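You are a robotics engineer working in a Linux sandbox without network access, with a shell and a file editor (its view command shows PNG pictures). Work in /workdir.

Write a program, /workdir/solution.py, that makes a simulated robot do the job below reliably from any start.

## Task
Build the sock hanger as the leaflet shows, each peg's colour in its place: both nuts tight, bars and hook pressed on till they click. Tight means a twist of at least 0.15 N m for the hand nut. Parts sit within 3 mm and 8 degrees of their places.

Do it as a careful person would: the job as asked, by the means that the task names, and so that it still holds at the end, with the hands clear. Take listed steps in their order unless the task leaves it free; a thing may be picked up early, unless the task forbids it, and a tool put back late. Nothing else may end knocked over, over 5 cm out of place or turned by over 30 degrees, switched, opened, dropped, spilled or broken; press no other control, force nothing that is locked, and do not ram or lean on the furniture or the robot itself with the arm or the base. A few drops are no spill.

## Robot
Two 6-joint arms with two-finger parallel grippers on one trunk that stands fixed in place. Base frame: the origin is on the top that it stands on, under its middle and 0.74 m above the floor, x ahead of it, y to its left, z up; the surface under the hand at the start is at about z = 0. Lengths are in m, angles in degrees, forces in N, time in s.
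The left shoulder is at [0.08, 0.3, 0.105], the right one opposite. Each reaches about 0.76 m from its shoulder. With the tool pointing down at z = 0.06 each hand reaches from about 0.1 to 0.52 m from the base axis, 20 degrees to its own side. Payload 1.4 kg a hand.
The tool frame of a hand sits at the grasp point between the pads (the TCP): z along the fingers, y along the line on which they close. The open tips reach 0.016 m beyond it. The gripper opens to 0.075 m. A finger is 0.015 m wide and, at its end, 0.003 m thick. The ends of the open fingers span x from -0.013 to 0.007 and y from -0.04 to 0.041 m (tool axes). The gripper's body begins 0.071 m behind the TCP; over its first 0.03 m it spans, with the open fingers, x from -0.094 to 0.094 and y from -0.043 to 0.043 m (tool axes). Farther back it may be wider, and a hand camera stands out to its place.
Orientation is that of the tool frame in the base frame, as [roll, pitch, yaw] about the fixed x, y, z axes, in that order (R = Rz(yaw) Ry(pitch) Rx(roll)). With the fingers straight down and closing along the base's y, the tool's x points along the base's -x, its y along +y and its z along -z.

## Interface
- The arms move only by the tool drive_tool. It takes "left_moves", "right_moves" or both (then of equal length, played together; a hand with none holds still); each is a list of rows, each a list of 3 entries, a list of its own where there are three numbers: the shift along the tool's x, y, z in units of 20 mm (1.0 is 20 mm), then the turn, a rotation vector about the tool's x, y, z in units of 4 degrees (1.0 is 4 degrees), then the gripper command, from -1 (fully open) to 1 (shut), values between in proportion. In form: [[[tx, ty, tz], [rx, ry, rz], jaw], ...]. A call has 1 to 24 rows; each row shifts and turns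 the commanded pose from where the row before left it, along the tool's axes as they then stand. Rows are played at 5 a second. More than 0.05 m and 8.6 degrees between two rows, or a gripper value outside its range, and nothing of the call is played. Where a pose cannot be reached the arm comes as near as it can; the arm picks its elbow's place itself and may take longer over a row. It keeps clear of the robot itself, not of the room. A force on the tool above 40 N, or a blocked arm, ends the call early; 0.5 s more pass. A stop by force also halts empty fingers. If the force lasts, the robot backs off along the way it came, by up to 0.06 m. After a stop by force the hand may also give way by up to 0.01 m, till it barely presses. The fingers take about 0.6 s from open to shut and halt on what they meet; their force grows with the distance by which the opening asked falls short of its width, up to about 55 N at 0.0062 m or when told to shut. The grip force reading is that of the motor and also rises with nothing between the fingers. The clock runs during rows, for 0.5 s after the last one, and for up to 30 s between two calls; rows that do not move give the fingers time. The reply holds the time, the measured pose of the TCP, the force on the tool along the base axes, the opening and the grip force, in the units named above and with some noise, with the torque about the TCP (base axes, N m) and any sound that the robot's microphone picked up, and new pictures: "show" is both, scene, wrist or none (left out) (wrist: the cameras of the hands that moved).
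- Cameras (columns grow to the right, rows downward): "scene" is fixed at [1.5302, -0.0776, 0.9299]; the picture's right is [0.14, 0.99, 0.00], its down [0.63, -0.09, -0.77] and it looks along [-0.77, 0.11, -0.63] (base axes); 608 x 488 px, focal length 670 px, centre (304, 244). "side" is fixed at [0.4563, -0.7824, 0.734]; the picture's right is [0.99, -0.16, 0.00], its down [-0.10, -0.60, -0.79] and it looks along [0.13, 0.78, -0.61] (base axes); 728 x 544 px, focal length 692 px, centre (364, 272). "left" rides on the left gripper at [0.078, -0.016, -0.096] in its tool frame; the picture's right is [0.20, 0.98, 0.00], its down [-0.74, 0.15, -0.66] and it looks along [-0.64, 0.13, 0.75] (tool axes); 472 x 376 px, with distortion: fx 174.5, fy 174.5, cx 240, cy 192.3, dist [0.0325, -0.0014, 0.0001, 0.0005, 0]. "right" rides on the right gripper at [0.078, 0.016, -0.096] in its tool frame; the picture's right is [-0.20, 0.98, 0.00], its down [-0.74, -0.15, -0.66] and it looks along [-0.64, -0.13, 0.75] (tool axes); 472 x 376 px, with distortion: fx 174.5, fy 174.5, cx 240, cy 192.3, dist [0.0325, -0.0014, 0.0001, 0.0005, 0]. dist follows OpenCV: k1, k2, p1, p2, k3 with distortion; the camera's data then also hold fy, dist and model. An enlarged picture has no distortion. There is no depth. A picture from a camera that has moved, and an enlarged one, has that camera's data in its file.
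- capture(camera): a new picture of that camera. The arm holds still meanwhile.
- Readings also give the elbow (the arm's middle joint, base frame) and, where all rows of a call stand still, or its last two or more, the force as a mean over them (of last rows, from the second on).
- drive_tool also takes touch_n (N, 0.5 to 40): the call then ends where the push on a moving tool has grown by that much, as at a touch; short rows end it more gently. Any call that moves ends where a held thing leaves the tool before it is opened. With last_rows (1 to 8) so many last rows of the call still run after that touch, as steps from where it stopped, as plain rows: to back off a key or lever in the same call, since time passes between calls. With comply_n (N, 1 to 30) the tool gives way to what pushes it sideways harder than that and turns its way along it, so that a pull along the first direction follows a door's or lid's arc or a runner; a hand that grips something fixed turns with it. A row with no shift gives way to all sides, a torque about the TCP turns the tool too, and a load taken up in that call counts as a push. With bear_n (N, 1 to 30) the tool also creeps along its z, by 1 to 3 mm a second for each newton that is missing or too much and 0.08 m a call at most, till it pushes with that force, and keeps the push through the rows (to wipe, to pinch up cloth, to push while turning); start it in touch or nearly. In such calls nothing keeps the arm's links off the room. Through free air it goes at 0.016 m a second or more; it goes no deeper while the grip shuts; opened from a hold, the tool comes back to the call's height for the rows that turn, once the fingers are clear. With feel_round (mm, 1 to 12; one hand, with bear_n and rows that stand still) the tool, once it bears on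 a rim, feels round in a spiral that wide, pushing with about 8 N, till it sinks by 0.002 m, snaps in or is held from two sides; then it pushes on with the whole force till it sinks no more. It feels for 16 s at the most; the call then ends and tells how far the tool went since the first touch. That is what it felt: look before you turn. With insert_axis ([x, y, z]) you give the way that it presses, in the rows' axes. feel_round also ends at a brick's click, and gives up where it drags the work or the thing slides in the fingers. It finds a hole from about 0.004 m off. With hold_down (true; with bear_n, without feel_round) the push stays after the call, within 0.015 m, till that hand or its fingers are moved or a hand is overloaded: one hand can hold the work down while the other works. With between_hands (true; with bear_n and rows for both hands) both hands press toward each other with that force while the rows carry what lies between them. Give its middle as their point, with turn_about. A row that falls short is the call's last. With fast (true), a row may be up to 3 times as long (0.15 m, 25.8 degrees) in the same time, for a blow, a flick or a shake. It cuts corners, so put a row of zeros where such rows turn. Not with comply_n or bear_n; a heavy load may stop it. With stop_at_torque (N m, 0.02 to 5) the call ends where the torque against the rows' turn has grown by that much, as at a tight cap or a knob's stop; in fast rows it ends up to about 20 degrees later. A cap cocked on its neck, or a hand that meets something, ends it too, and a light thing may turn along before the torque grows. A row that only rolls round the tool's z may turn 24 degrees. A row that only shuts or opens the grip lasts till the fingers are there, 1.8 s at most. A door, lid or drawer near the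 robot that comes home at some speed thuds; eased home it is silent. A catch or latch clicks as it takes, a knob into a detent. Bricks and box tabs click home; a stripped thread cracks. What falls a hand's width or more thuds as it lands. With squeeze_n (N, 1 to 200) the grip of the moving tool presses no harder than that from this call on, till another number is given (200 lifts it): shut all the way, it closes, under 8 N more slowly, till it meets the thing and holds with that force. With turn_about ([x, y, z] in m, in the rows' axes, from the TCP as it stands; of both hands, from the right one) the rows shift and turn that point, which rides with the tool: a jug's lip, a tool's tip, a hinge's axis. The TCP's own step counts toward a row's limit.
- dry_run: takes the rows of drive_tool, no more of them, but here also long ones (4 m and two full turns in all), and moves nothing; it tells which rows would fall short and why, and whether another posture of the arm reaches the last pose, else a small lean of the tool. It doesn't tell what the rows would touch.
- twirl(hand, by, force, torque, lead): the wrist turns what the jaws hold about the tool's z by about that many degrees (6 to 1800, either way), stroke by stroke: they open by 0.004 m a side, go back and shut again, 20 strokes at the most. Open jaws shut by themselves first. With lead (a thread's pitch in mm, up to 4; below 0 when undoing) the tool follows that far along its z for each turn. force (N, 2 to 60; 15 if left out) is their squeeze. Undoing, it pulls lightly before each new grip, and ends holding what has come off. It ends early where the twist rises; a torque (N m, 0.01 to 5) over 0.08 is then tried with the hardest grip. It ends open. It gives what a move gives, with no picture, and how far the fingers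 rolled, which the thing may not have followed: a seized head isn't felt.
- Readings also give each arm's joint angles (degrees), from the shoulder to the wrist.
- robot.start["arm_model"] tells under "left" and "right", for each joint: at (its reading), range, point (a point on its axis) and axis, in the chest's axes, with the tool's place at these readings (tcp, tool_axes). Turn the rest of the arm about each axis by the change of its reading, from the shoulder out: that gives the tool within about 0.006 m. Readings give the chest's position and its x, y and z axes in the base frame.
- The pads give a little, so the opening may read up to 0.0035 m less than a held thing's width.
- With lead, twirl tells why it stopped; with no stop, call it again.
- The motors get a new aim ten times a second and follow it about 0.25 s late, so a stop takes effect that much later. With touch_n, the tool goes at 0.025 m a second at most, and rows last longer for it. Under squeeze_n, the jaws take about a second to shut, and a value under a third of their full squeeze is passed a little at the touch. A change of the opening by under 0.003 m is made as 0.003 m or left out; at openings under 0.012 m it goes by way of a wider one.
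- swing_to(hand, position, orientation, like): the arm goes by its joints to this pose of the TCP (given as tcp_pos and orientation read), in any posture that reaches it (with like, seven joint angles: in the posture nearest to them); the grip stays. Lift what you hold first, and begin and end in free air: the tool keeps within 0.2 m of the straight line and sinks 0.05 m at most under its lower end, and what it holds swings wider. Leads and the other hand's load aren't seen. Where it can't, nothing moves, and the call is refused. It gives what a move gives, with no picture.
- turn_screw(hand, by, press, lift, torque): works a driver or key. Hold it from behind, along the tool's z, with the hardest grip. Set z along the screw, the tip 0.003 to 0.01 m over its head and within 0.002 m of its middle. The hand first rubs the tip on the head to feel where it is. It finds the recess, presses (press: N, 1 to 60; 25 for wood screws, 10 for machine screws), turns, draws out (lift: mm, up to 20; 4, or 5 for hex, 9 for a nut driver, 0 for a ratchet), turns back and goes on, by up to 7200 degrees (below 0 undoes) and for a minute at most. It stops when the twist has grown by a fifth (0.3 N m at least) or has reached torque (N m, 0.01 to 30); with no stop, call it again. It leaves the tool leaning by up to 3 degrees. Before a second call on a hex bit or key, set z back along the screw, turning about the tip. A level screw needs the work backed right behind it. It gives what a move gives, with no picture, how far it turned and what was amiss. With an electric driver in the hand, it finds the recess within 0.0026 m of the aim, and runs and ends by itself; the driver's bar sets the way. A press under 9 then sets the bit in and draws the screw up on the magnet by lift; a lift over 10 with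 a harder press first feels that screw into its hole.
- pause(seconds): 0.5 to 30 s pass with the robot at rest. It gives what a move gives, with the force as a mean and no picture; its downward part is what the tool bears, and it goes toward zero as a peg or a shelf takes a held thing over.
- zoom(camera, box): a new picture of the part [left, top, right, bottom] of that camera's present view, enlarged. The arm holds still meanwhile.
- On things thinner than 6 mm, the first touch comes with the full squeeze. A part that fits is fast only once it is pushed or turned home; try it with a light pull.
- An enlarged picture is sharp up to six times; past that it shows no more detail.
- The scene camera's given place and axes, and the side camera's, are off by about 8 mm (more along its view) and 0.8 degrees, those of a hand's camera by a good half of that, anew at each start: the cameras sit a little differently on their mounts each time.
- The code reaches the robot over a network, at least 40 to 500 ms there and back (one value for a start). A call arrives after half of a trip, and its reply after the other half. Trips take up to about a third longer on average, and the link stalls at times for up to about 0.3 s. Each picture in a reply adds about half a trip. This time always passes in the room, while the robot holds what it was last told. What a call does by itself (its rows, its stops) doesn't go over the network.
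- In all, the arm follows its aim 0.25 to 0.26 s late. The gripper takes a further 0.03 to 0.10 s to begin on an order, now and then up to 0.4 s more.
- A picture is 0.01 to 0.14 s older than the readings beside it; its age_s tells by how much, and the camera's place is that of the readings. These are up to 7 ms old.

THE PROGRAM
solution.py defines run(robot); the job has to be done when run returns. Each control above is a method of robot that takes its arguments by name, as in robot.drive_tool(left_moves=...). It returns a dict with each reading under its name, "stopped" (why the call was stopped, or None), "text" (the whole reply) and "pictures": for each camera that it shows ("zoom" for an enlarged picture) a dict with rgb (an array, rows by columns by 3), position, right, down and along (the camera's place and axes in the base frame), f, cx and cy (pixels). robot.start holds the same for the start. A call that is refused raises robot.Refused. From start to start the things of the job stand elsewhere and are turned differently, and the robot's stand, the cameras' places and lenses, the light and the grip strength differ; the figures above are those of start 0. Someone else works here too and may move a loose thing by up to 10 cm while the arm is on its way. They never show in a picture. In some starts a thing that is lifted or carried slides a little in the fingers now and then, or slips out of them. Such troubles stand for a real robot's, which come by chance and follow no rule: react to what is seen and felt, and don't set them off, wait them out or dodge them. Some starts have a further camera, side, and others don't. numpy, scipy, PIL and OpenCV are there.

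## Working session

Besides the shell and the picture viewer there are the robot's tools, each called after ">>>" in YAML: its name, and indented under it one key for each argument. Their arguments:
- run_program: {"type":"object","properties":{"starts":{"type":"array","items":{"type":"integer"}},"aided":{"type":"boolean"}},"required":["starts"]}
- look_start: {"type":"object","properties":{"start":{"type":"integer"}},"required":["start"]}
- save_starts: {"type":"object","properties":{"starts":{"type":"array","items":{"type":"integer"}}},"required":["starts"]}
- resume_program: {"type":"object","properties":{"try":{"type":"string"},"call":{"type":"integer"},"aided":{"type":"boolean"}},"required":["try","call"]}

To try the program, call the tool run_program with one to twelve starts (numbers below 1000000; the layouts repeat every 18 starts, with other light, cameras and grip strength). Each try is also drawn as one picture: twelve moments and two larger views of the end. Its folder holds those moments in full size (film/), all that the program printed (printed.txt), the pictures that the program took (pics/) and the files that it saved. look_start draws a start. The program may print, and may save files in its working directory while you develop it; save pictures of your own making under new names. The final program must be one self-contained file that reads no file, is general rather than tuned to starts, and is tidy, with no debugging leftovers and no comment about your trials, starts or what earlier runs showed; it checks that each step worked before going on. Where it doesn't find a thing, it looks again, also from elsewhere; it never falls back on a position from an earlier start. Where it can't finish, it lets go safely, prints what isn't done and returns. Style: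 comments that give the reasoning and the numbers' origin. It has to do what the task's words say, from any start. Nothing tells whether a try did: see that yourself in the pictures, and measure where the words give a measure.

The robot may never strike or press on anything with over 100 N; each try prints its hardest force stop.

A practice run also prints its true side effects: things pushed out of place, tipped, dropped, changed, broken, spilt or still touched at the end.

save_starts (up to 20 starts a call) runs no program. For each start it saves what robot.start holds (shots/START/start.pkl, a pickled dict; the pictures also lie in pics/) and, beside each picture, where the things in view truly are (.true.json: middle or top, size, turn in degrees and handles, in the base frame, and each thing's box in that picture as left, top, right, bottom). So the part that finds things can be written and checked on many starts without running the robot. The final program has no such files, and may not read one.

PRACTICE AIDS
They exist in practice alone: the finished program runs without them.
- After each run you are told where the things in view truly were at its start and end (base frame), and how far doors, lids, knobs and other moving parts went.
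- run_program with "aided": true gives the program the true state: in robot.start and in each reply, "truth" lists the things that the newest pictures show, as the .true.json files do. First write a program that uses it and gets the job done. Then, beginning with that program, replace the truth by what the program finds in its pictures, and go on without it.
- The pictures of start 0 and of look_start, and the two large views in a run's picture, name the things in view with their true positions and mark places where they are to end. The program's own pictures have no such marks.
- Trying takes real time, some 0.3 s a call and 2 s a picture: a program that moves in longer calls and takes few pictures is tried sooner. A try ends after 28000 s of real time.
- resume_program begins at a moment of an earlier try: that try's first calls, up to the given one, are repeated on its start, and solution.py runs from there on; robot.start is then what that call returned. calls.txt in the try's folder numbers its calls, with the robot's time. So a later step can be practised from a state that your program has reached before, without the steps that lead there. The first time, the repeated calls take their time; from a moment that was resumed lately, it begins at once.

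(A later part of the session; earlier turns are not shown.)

```bash
cd /workdir; ls dev | head -100; wc -l src/*
```

```text
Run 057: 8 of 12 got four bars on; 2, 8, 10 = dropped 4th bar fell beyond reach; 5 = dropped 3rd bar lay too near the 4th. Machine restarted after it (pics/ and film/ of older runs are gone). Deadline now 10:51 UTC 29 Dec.
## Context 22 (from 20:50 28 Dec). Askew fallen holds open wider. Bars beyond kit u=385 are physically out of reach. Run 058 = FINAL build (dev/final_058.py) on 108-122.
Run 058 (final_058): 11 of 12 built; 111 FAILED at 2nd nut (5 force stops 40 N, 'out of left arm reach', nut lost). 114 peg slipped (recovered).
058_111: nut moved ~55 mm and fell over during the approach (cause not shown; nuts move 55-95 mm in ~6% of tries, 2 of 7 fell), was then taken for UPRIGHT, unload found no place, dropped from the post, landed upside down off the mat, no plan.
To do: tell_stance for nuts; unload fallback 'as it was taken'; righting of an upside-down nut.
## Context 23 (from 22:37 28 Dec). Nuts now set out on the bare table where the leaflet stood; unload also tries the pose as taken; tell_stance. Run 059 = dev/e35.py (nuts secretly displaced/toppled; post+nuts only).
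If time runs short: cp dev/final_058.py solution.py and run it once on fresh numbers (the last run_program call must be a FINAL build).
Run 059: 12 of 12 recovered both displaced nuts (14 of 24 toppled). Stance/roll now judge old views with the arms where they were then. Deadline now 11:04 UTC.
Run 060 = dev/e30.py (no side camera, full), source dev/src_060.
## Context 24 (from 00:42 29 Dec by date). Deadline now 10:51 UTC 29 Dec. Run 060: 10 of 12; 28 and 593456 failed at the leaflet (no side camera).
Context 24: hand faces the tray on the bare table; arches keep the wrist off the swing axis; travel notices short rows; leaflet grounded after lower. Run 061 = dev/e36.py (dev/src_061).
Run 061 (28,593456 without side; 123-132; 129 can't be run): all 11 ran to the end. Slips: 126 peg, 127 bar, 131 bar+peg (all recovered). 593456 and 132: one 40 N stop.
aims.py
an17.py
an5.py
ba.pkl
ba.py
ba0.py
ba2.pkl
ba2.py
bias.py
build.sh
calib.py
calls.py
drift.py
drops.py
e10.py
e11.py
e12.py
e13.py
e14.py
e15.py
e16.py
e17.py
e18.py
e19.py
e2.py
e20.py
e21.py
e22.py
e23.py
e24.py
e25.py
e26.py
e27.py
e28.py
e29.py
e3.py
e30.py
e31.py
e32.py
e33.py
e34.py
e35.py
e36.py
e4.py
e5.py
e6.py
e7.py
e8.py
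e9.py
ed.py
ends.py
env.py
explib.py
far.py
far2.py
feas.py
final_055.py
final_058.py
fing.pkl
fing0.py
fing1.py
flip.py
gapstat.py
gba.py
held.py
hooks.py
jlog.py
kin0.py
leaf.py
leaf2.py
leaf3.py
leaf4.py
leaf5.py
leaflets.pkl
lg.py
lint.py
mock.py
model.py
montage.py
nutmap.py
nutmc.py
nutmc2.py
nutmc3.py
nutmc4.py
off.py
ov.py
pecks.py
pf.py
pk.sh
post1.py
post2.py
post3.py
pp.py
reads.py
refit.py
replay.py
right.py
sim.py
snaps.py
src_038
   108 src/10_math.py
   137 src/20_shape.py
   345 src/30_vision.py
    98 src/40_kinematics.py
   132 src/50_things.py
   325 src/60_arm.py
   243 src/70_cell.py
   546 src/75_finding.py
   722 src/80_handling.py
   298 src/85_job.py
  2954 total
```

View /workdir/view/m108.png

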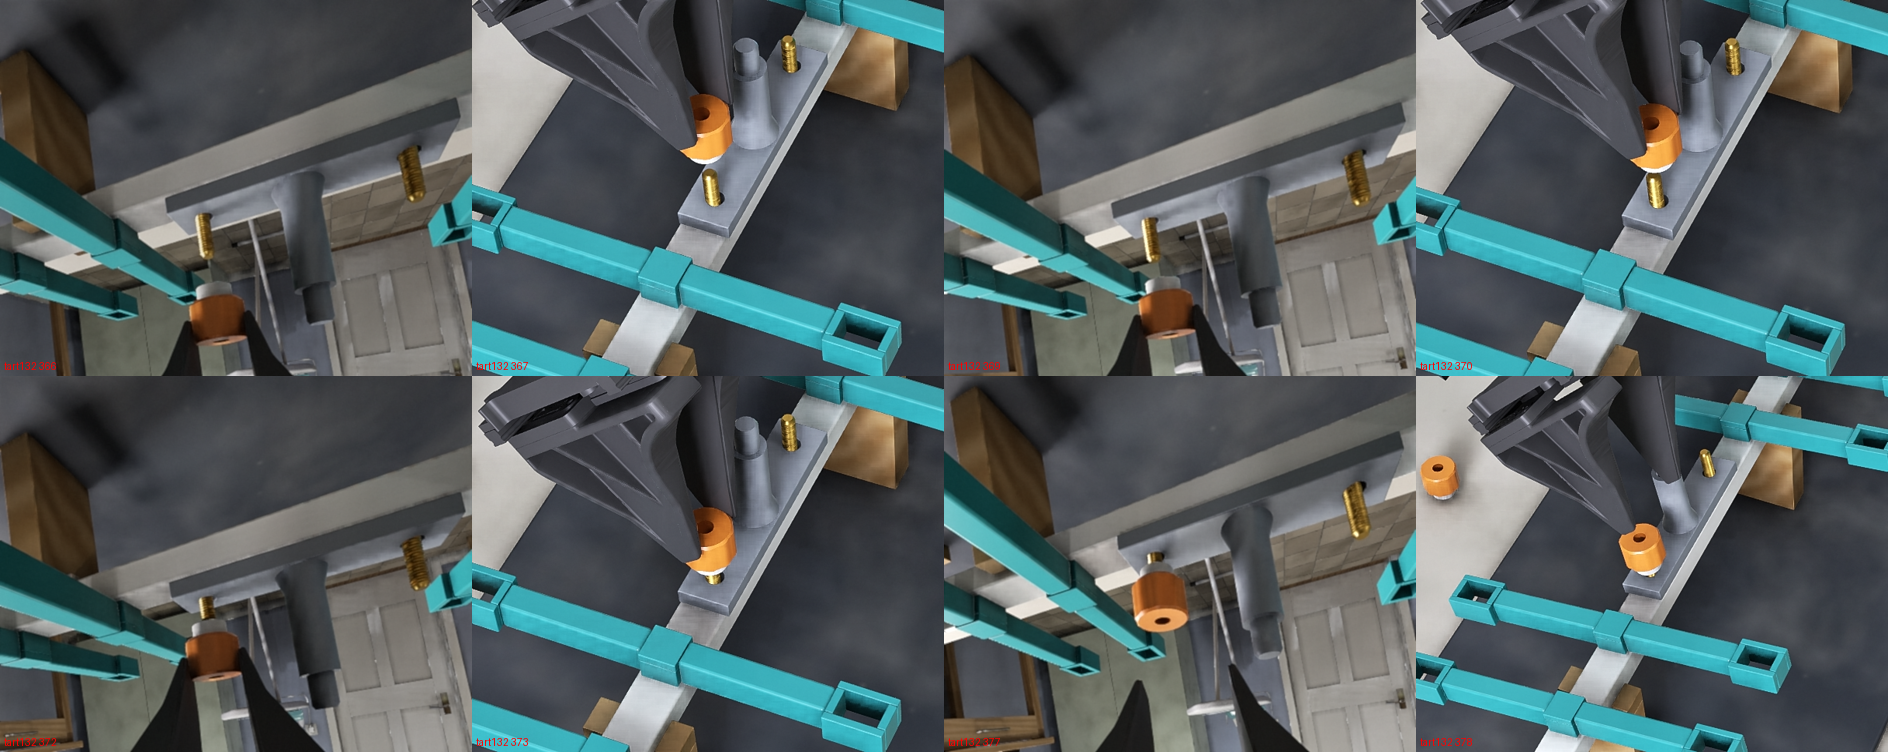

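```bash
cd /workdir; cat src/60_arm.py
```

```text
# ---------------------------------------------------------------- the arms

class Trouble(Exception):
    """A step did not work out."""

    def report(self):
        print(f'Trying again, as {self}.')


class Camera:
    def __init__(self, name, picture, frame):
        self.name, self.frame = name, frame
        self.f, self.centre = picture['f'], np.array([picture['cx'], picture['cy']])
        self.size = np.array(np.shape(picture['rgb'])[1::-1])

    def box_round(self, points):
        """The part of the picture that holds these points, in the picture's own shape."""
        local = apply(inv(self.frame.world()), points)
        pixels = np.clip(self.centre + self.f * local[:, :2] / np.maximum(local[:, 2:], 0.01), 0, self.size)
        half = self.size / 2 * np.clip(np.max(np.ptp(pixels, axis=0) / self.size), 1 / 6, 1)
        middle = np.clip((pixels.min(0) + pixels.max(0)) / 2, half, self.size - half)
        return [int(round(v)) for v in (*(middle - half), *(middle + half))]


class Arm:
    """Joint vectors come in three kinds: as aimed (`aim`), as read (`q`), and as they truly are.
    Friction parts the first two; offsets, sag and play part the last two."""

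    STIFFNESS = np.array([80, 80, 80, 10, 10, 10])  # N m a radian, from pressing on the mat
    MASSES = np.array([1.3, 0.85, 0.8, 0.8])  # kg, rough: the three links and the hand
    # How far a joint's aim is ahead of it, when it comes to rest going back and going forth.
    LAG = np.array([[-0.25, -1.3, -0.7, -0.64, -0.37, -0.25], [0.25, 0.75, 0.42, 0.22, 0.31, 0.25]]) * DEG
    BAND = (LAG[1] - LAG[0]) / 2
    SCATTER = np.array([0.1, 0.13, 0.4, 0.38, 0.1, 0.1]) * DEG  # how much that differs from move to move
    # The errors that the pictures reveal: the base's pose and, for each joint, its offset, its sag for each N m,
    # its gear's slack, and what is left over near one posture. Their sizes are from fits of the hand to pictures.
    BASE, OFFSET, SAG, SLACK, PLAY = (slice(i, i + 6) for i in range(0, 30, 6))
    SLACK_SIZE = np.array([0.135, 0.01, 0.01, 0.01, 0.06, 0.05]) * DEG  # weight takes it up in the middle joints
    PLAY_SIZE = np.array([0.1, 0.15, 0.2, 0.3, 0.25, 0.25]) * DEG
    ERROR_SIZES = np.r_[np.array([14, 8, 4]) * MM, np.array([0.4, 0.5, 1]) * DEG, np.array([0.5, 0.7, 0.7, 3, 1.8, 2.8]) * DEG,
                        np.array([0.01, 0.1, 0.15, 0.8, 0.8, 0.8]) * DEG, 0.5 * SLACK_SIZE, PLAY_SIZE]

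    def __init__(self, robot, side):
        start, self.robot, self.side = robot.start, robot, side
        self.kin = Kinematics(start['arm_model'][side], start['chest position'])
        if side == 'right':
            self.kin.low[0] = -48 * DEG  # any farther, the hand is past the table's edge, among things that aren't mapped
        self.errors, self.slack = np.zeros(30), np.zeros(6)
        self.errors[self.SLACK] = self.SLACK_SIZE
        self.errors[self.SAG] = np.array([0, 0.1, 0.15, 0.6, 0.6, 0.6]) * DEG
        self.lag, self.lag_var = self.LAG.copy(), np.tile(0.3 * self.BAND, (2, 1)) ** 2

        self.hand = Frame(self.tool_reading(start), name=side)
        self.told_mount = inv(self.hand.T) @ camera_pose(start['pictures'][side])
        self.camera = Camera(side, start['pictures'][side], Frame(self.told_mount.copy(), spread(5, 0.5), self.hand))
        self.palm = Frame(np.eye(4), None, self.hand, palm_shape(self.told_mount), 'palm')
        self.palm_skin = self.palm.shape.skin(16 * MM)
        self.extremes = np.concatenate([self.palm.shape.solids[0].corners[4:], self.palm.shape.solids[-1].corners[::2]])
        self.fingers = [Frame(np.eye(4), None, self.hand, FINGER_SHAPES[s], 'finger') for s in (-1, 1)]
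        self.links = [Frame(np.eye(4), shape=shape, name='link') for shape in LINK_SHAPES]
        self.foot = Frame(shift(*self.kin.base), shape=FOOT_SHAPE, name='foot')
        self.aim, self.jaw = None, -1.0
        self.load, self.held, self.taken = None, 0.0, None  # what it holds; its width and pose in the hand when it was taken
        self.bear()

        # The hand is degrees off its reading; yet pointing down straight ahead, its tips are off by millimetres only.
        self.q = self.seen_at = self.kin.joints(self.hand.T) * (0, 1, 1, 1, 0, 0)
        cov, rates = np.diag(self.ERROR_SIZES ** 2), self.error_rates()[:3]
        at_tips = rates @ cov @ rates.T + (7 * MM) ** 2 * np.eye(3)
        self.cov = self.first_cov = cov - cov @ rates.T @ np.linalg.solve(at_tips, rates @ cov)
        self.strayed = 0.0
        self.read(start)

    def bodies(self):
        return [self.palm] + self.fingers + self.links

    # --- where the hand truly is

    def bear(self, force=(0, 0, 0), point=(0, 0, 0)):
        """From now on the joints are aimed so as to stand a force (base axes) at a point of the tool."""
        self.outer = np.array(force, float), np.array(point, float)

    def outer_torques(self, q):
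        force, point = self.outer
        return force @ self.kin.jacobian(q, apply(self.kin.tool(q), point))[:3]

    def strength(self, q, point):
        """How hard a point of the tool can press down. A joint that is aimed 23 degrees past its place
        counts as blocked, and the robot stops at 40 N, which its reading reaches some newtons early."""
        levers = self.kin.jacobian(q, apply(self.kin.tool(q), point))[2]
        return min(34.0, 20 * DEG / np.abs(levers / self.STIFFNESS).max())

    def torques(self, q):
        """What the arm's weight and the outer force put on each joint."""
        T, points, axes = self.kin.chain(q)
        centres = np.r_[(points[1:4] + points[2:5]) / 2, [apply(T, (-0.035, 0, -0.1))]]
        weights = np.einsum('jk,jmk->jm', axes, np.cross(centres - points[:, None], -9.81 * UP)) * self.MASSES
        return np.sum(weights * (np.arange(4) >= np.array([0, 0, 1, 2, 3, 3])[:, None]), 1) + self.outer_torques(q)

    def bend(self, q, way=0):
        """True joints less read ones. In its gear's slack a joint lags the way that it last went."""
        return (self.errors[self.OFFSET] + self.errors[self.PLAY] + self.errors[self.SAG] * self.torques(q)
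                - self.errors[self.SLACK] * np.where(way, way, self.slack))

    def base(self):
        return step_pose(shift(*self.kin.base), self.errors[self.BASE]) @ shift(*-self.kin.base)

    def joints(self, tools=None):
        """True joints for true tool poses (the present one if left out)."""
        return self.kin.joints(inv(self.base()) @ (self.hand.T if tools is None else tools))

    def reading_for(self, true, way=0):
        return true - self.bend(true - self.bend(self.q), way)

    def error_rates(self):
        """How the hand moves, along its own axes, with each of the errors."""
        true = self.q + self.bend(self.q)
        T, J = self.kin.tool(true), self.kin.jacobian(true)
        base = np.eye(6)
        base[:3, 3:] = np.cross(np.eye(3), T[:3, 3] - self.kin.base).T
        return np.kron(np.eye(2), T[:3, :3].T) @ np.c_[base, J, J * self.torques(self.q), -J * self.slack, J]

    def set_joints(self, q):
        # What the other errors leave over holds for some 20 degrees round the posture of the last look.
        strayed = max(self.strayed, np.abs(q - self.seen_at).max())
        scale = np.ones(30)
        scale[self.PLAY] = kept = math.exp((self.strayed - strayed) / (20 * DEG))
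        moved = np.abs(q - self.q).max() > 0.1 * DEG
        self.errors, self.cov, self.strayed = self.errors * scale, self.cov * np.outer(scale, scale), strayed
        self.cov[self.PLAY, self.PLAY] += np.diag(self.PLAY_SIZE ** 2) * (1 - kept ** 2 + 0.04 * moved)
        self.slack = np.clip(self.slack + (q - self.q) / self.SLACK_SIZE, -1, 1)
        self.q = q
        self.place()

    def place(self):
        T, points, axes = self.kin.chain(self.q + self.bend(self.q))
        H = self.error_rates()
        self.hand.T, self.hand.cov = self.base() @ T, H @ self.cov @ H.T + spread(0.05, 0.02)
        for link, a, b in zip(self.links, points[1:], points[2:]):
            link.T = self.base() @ pose(np.c_[np.cross(axes[1], unit(b - a)), axes[1], unit(b - a)], a)

    def learn_place(self, before, cov):
        """Takes a fitted pose of the hand (it was thought at `before`) into the errors."""
        gain = self.cov @ self.error_rates().T @ np.linalg.inv(self.hand.cov)
        fitted = self.hand.T
        self.cov = self.cov - gain @ (self.hand.cov - cov) @ gain.T
        self.errors = self.errors + gain @ pose_step(before, fitted)
        self.place()
        self.errors[self.PLAY] += np.nan_to_num(self.joints(fitted) - self.joints())
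        self.seen_at, self.strayed = self.q, 0.0
        self.place()

    def trust(self, cov):
        self.cov = cov
        self.place()

    def tool_reading(self, reply):
        angles = Rotation.from_euler('xyz', reply[self.side + '_orientation'], degrees=True)
        return pose(angles.as_matrix(), reply[self.side + '_tcp_pos'])

    def read(self, reply):
        # The tool's pose is told ten times finer than the joint angles are.
        q = self.kin.joints(self.tool_reading(reply))
        told = self.kin.from_reading(reply[self.side + '_joint angles'])
        self.set_joints(q if np.all(np.abs(q - told) < 0.5 * DEG) else told)
        self.width, self.force = reply[self.side + '_grip_width'], np.array(reply[self.side + '_wrist_force'])
        for finger, side in zip(self.fingers, (-1, 1)):
            finger.T = shift(y=side * self.width / 2)

    # --- the arm as an obstacle

    def skin(self, opening):
        return np.concatenate([self.palm_skin] + [FINGER_SKINS[s] + (0, s * opening / 2, 0) for s in (-1, 1)])

    def layout(self, joints):
        """Tool poses, and points along the links, for a batch of true joints."""
        tools, points, _ = self.kin.chain(joints)
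        parts = np.linspace(0, 1, 6)[:, None, None, None]
        along = points[:, 1:4] + parts * (points[:, 2:5] - points[:, 1:4])
        return self.base() @ tools, apply(self.base(), np.moveaxis(along, 0, 1).reshape(len(tools), -1, 3))

    # --- moving

    def raised(self, T, height):
        """A tool pose lifted by the shoulder alone. Unlike a straight lift, this is never out of reach."""
        out, base = unit((apply(T, -TCP_FROM_WRIST) - self.kin.base) * (1, 1, 0)), shift(*self.kin.base)
        return base @ pose(rot_exp(np.cross(out, UP) * height / (out @ (T[:3, 3] - self.kin.base)))) @ inv(base) @ T

    def hover(self, T, back=8 * MM):
        """Where the open fingers are clear of what they hold at T; a finger that is underneath has to be drawn out."""
        return T @ shift(z=-0.03) if abs(T[2, 1]) > 0.45 else self.raised(T @ shift(z=-back), 0.022)

    def aim_for(self, q, way=0):
        """The aim that brings the readings to q, for joints that come moving this way (-1, 0 or 1)."""
        back, forth = self.lag
        return q + (back + forth + way * (forth - back)) / 2 - self.outer_torques(q) / self.STIFFNESS

    def learn_lag(self, before, way):
        """Each joint that was sent one way shows how far it trails that way (a Kalman filter for each)."""
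        self.lag_var += min(1.0, 0.003 + np.abs(self.q - before).max() / (60 * DEG)) * (0.15 * self.BAND) ** 2
        if self.aim is not None:
            gain = self.lag_var / (self.lag_var + self.SCATTER ** 2) * (np.array([[-1], [1]]) == way)
            miss = np.clip(self.aim - self.aim_for(self.q, way), -3 * self.SCATTER, 3 * self.SCATTER)
            self.lag = np.clip(self.lag + gain * miss, self.LAG - self.BAND, self.LAG + self.BAND)
            self.lag_var *= 1 - gain

    def swing(self, aim):
        """Sets the joints' aim outright, whatever it was before."""
        T = self.kin.tool(aim)
        reply = self.robot.swing_to(hand=self.side, position=T[:3, 3].tolist(), like=self.kin.to_reading(aim),
                                    orientation=Rotation.from_matrix(T[:3, :3]).as_euler('xyz', degrees=True).tolist())
        self.aim = aim
        return self.took(reply)

    def regain_aim(self):
        """Rows start from the aim, so a lost one is set anew; failing that, it is close to the readings."""
        if self.aim is None:
            with contextlib.suppress(self.robot.Refused):
                self.swing(self.aim_for(self.q))
        if self.aim is None:
            self.aim = self.aim_for(self.q)

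    def took(self, reply):
        self.read(reply)
        if reply['stopped'] or any(key.startswith(self.side + ' hand out of reach') for key in reply):
            self.aim = None  # the robot has changed the aim, and doesn't tell to what
        if self.load is not None and ('left the tool' in str(reply['stopped']) or self.width < min(2 * MM, self.held - MM)):
            part, self.load = self.load, None
            part.T, part.parent = part.world(), ROOM
            self.bear()
            raise Trouble(f'the {part} slipped from the fingers')
        return reply

    def nudge(self, T, free=True):
        """One step to a tool pose, each joint aimed past its mark by what friction holds back.
        A joint that is right already is aimed at its place, where friction keeps it."""
        true = self.joints(T)
        if self.kin.margin(true) < -6 * DEG:
            raise Trouble(f'out of the {self.side} arm\'s reach')
        before, step = self.q, self.reading_for(true) - self.q
        way = np.sign(step) * (np.abs(step) > 0.3 * self.SCATTER)
        try:
            reply = self.swing(self.aim_for(self.reading_for(true, way), way))
        except self.robot.Refused as refusal:
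            raise Trouble(f'the {self.side} arm would not move ({refusal})')
        self.learn_lag(before, way * free)
        return reply

    def settle(self, T, within=1.5 * MM, tries=6):
        """Nudges till the TCP is this close to a pose along each axis; every step scatters a little."""
        for _ in range(tries):
            turn = np.linalg.norm(pose_step(self.hand.T, T)[3:])
            if np.all(np.abs(T[:3, 3] - self.hand.T[:3, 3]) < within) and turn < 1.5 * DEG:
                break
            self.nudge(T)

    def play(self, aims, **options):
        """Plays joint aims as rows, halving steps that are too long for one; the present aim holds still."""
        self.regain_aim()
        aims = list(aims)
        while True:
            tools = self.kin.tool(np.array([self.aim] + aims))
            steps = [np.round(pose_step(a, b), 9) for a, b in zip(tools, tools[1:])]
            long = [np.linalg.norm(s[:3]) > 0.049 or np.linalg.norm(s[3:]) > 8.5 * DEG for s in steps]
            if not any(long):
                break
            i = long.index(True)
            aims.insert(i, (([self.aim] + aims)[i] + aims[i]) / 2)
        rows = [[(s[:3] / 0.02).tolist(), (s[3:] / (4 * DEG)).tolist(), float(self.jaw)] for s in steps]
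        for first in range(0, len(rows), 24):
            try:
                reply = self.robot.drive_tool(**{self.side + '_moves': rows[first:first + 24]}, **options)
            except self.robot.Refused as refusal:
                raise Trouble(f'the {self.side} arm would not move ({refusal})')
            self.aim = aims[:first + 24][-1]
            self.took(reply)
            if self.aim is None:
                break
        return reply

    def follow(self, path, pace=1.0, free=True, **options):
        """Goes along a dense path of true joints, easing in and out; at pace 1, a row is 3/4 of the longest allowed.
        Only a `free` move, which touches nothing, shows how far the joints trail."""
        tools = self.kin.tool(path)
        steps = np.array([pose_step(a, b) for a, b in zip(tools, tools[1:])])
        cost = np.maximum(np.linalg.norm(steps[:, :3], axis=1) / 0.038, np.linalg.norm(steps[:, 3:], axis=1) / (6.5 * DEG))
        done = np.r_[0, np.cumsum(np.maximum(cost, np.abs(np.diff(path, axis=0)).max(1) / (9 * DEG)) + 1e-9)] / pace
        count = 2
        while True:
            speed = np.minimum(1, np.minimum(0.45 * np.arange(1, count + 1), 0.3 * np.arange(count, 0, -1)))
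            if speed.sum() >= done[-1]:
                break
            count += 1
        marks = np.cumsum(speed) / speed.sum() * done[-1]
        before, way, aims = self.q, np.zeros(6), []
        stuck = before
        for true in np.transpose([np.interp(marks, done, column) for column in path.T]):
            want = self.reading_for(true)
            way = np.where(np.abs(want - stuck) > 0.15 * DEG, np.sign(want - stuck), way)
            stuck = np.where(np.abs(want - stuck) > 0.15 * DEG, want, stuck)
            aims.append(np.clip(self.aim_for(self.reading_for(true, way), way), self.kin.low, self.kin.high))
        reply = self.play(aims, **options)
        self.slack = np.where(way, way, self.slack)
        self.place()
        self.learn_lag(before, way * free)
        return reply

    def line(self, A, B):
        """True joints along the straight way between two tool poses."""
        step = pose_step(A, B)
        count = int(max(np.linalg.norm(step[:3]) / 0.012, np.linalg.norm(step[3:]) / (3 * DEG))) + 2
        return self.joints(np.array([step_pose(A, part * step) for part in np.linspace(0, 1, count)]))

    def slide(self, T, pace=0.6, **options):
        path = self.line(self.hand.T, T)
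        if self.kin.margin(path).min() < -6 * DEG:
            raise Trouble(f'out of the {self.side} arm\'s reach')
        return self.follow(path, pace, **options)

    def set_jaws(self, opening, squeeze=None):
        self.jaw = float(np.clip(1 - 2 * opening / FULL_OPENING, -1, 1))
        self.regain_aim()
        return self.play([self.aim], **({'squeeze_n': squeeze} if squeeze else {}))
```

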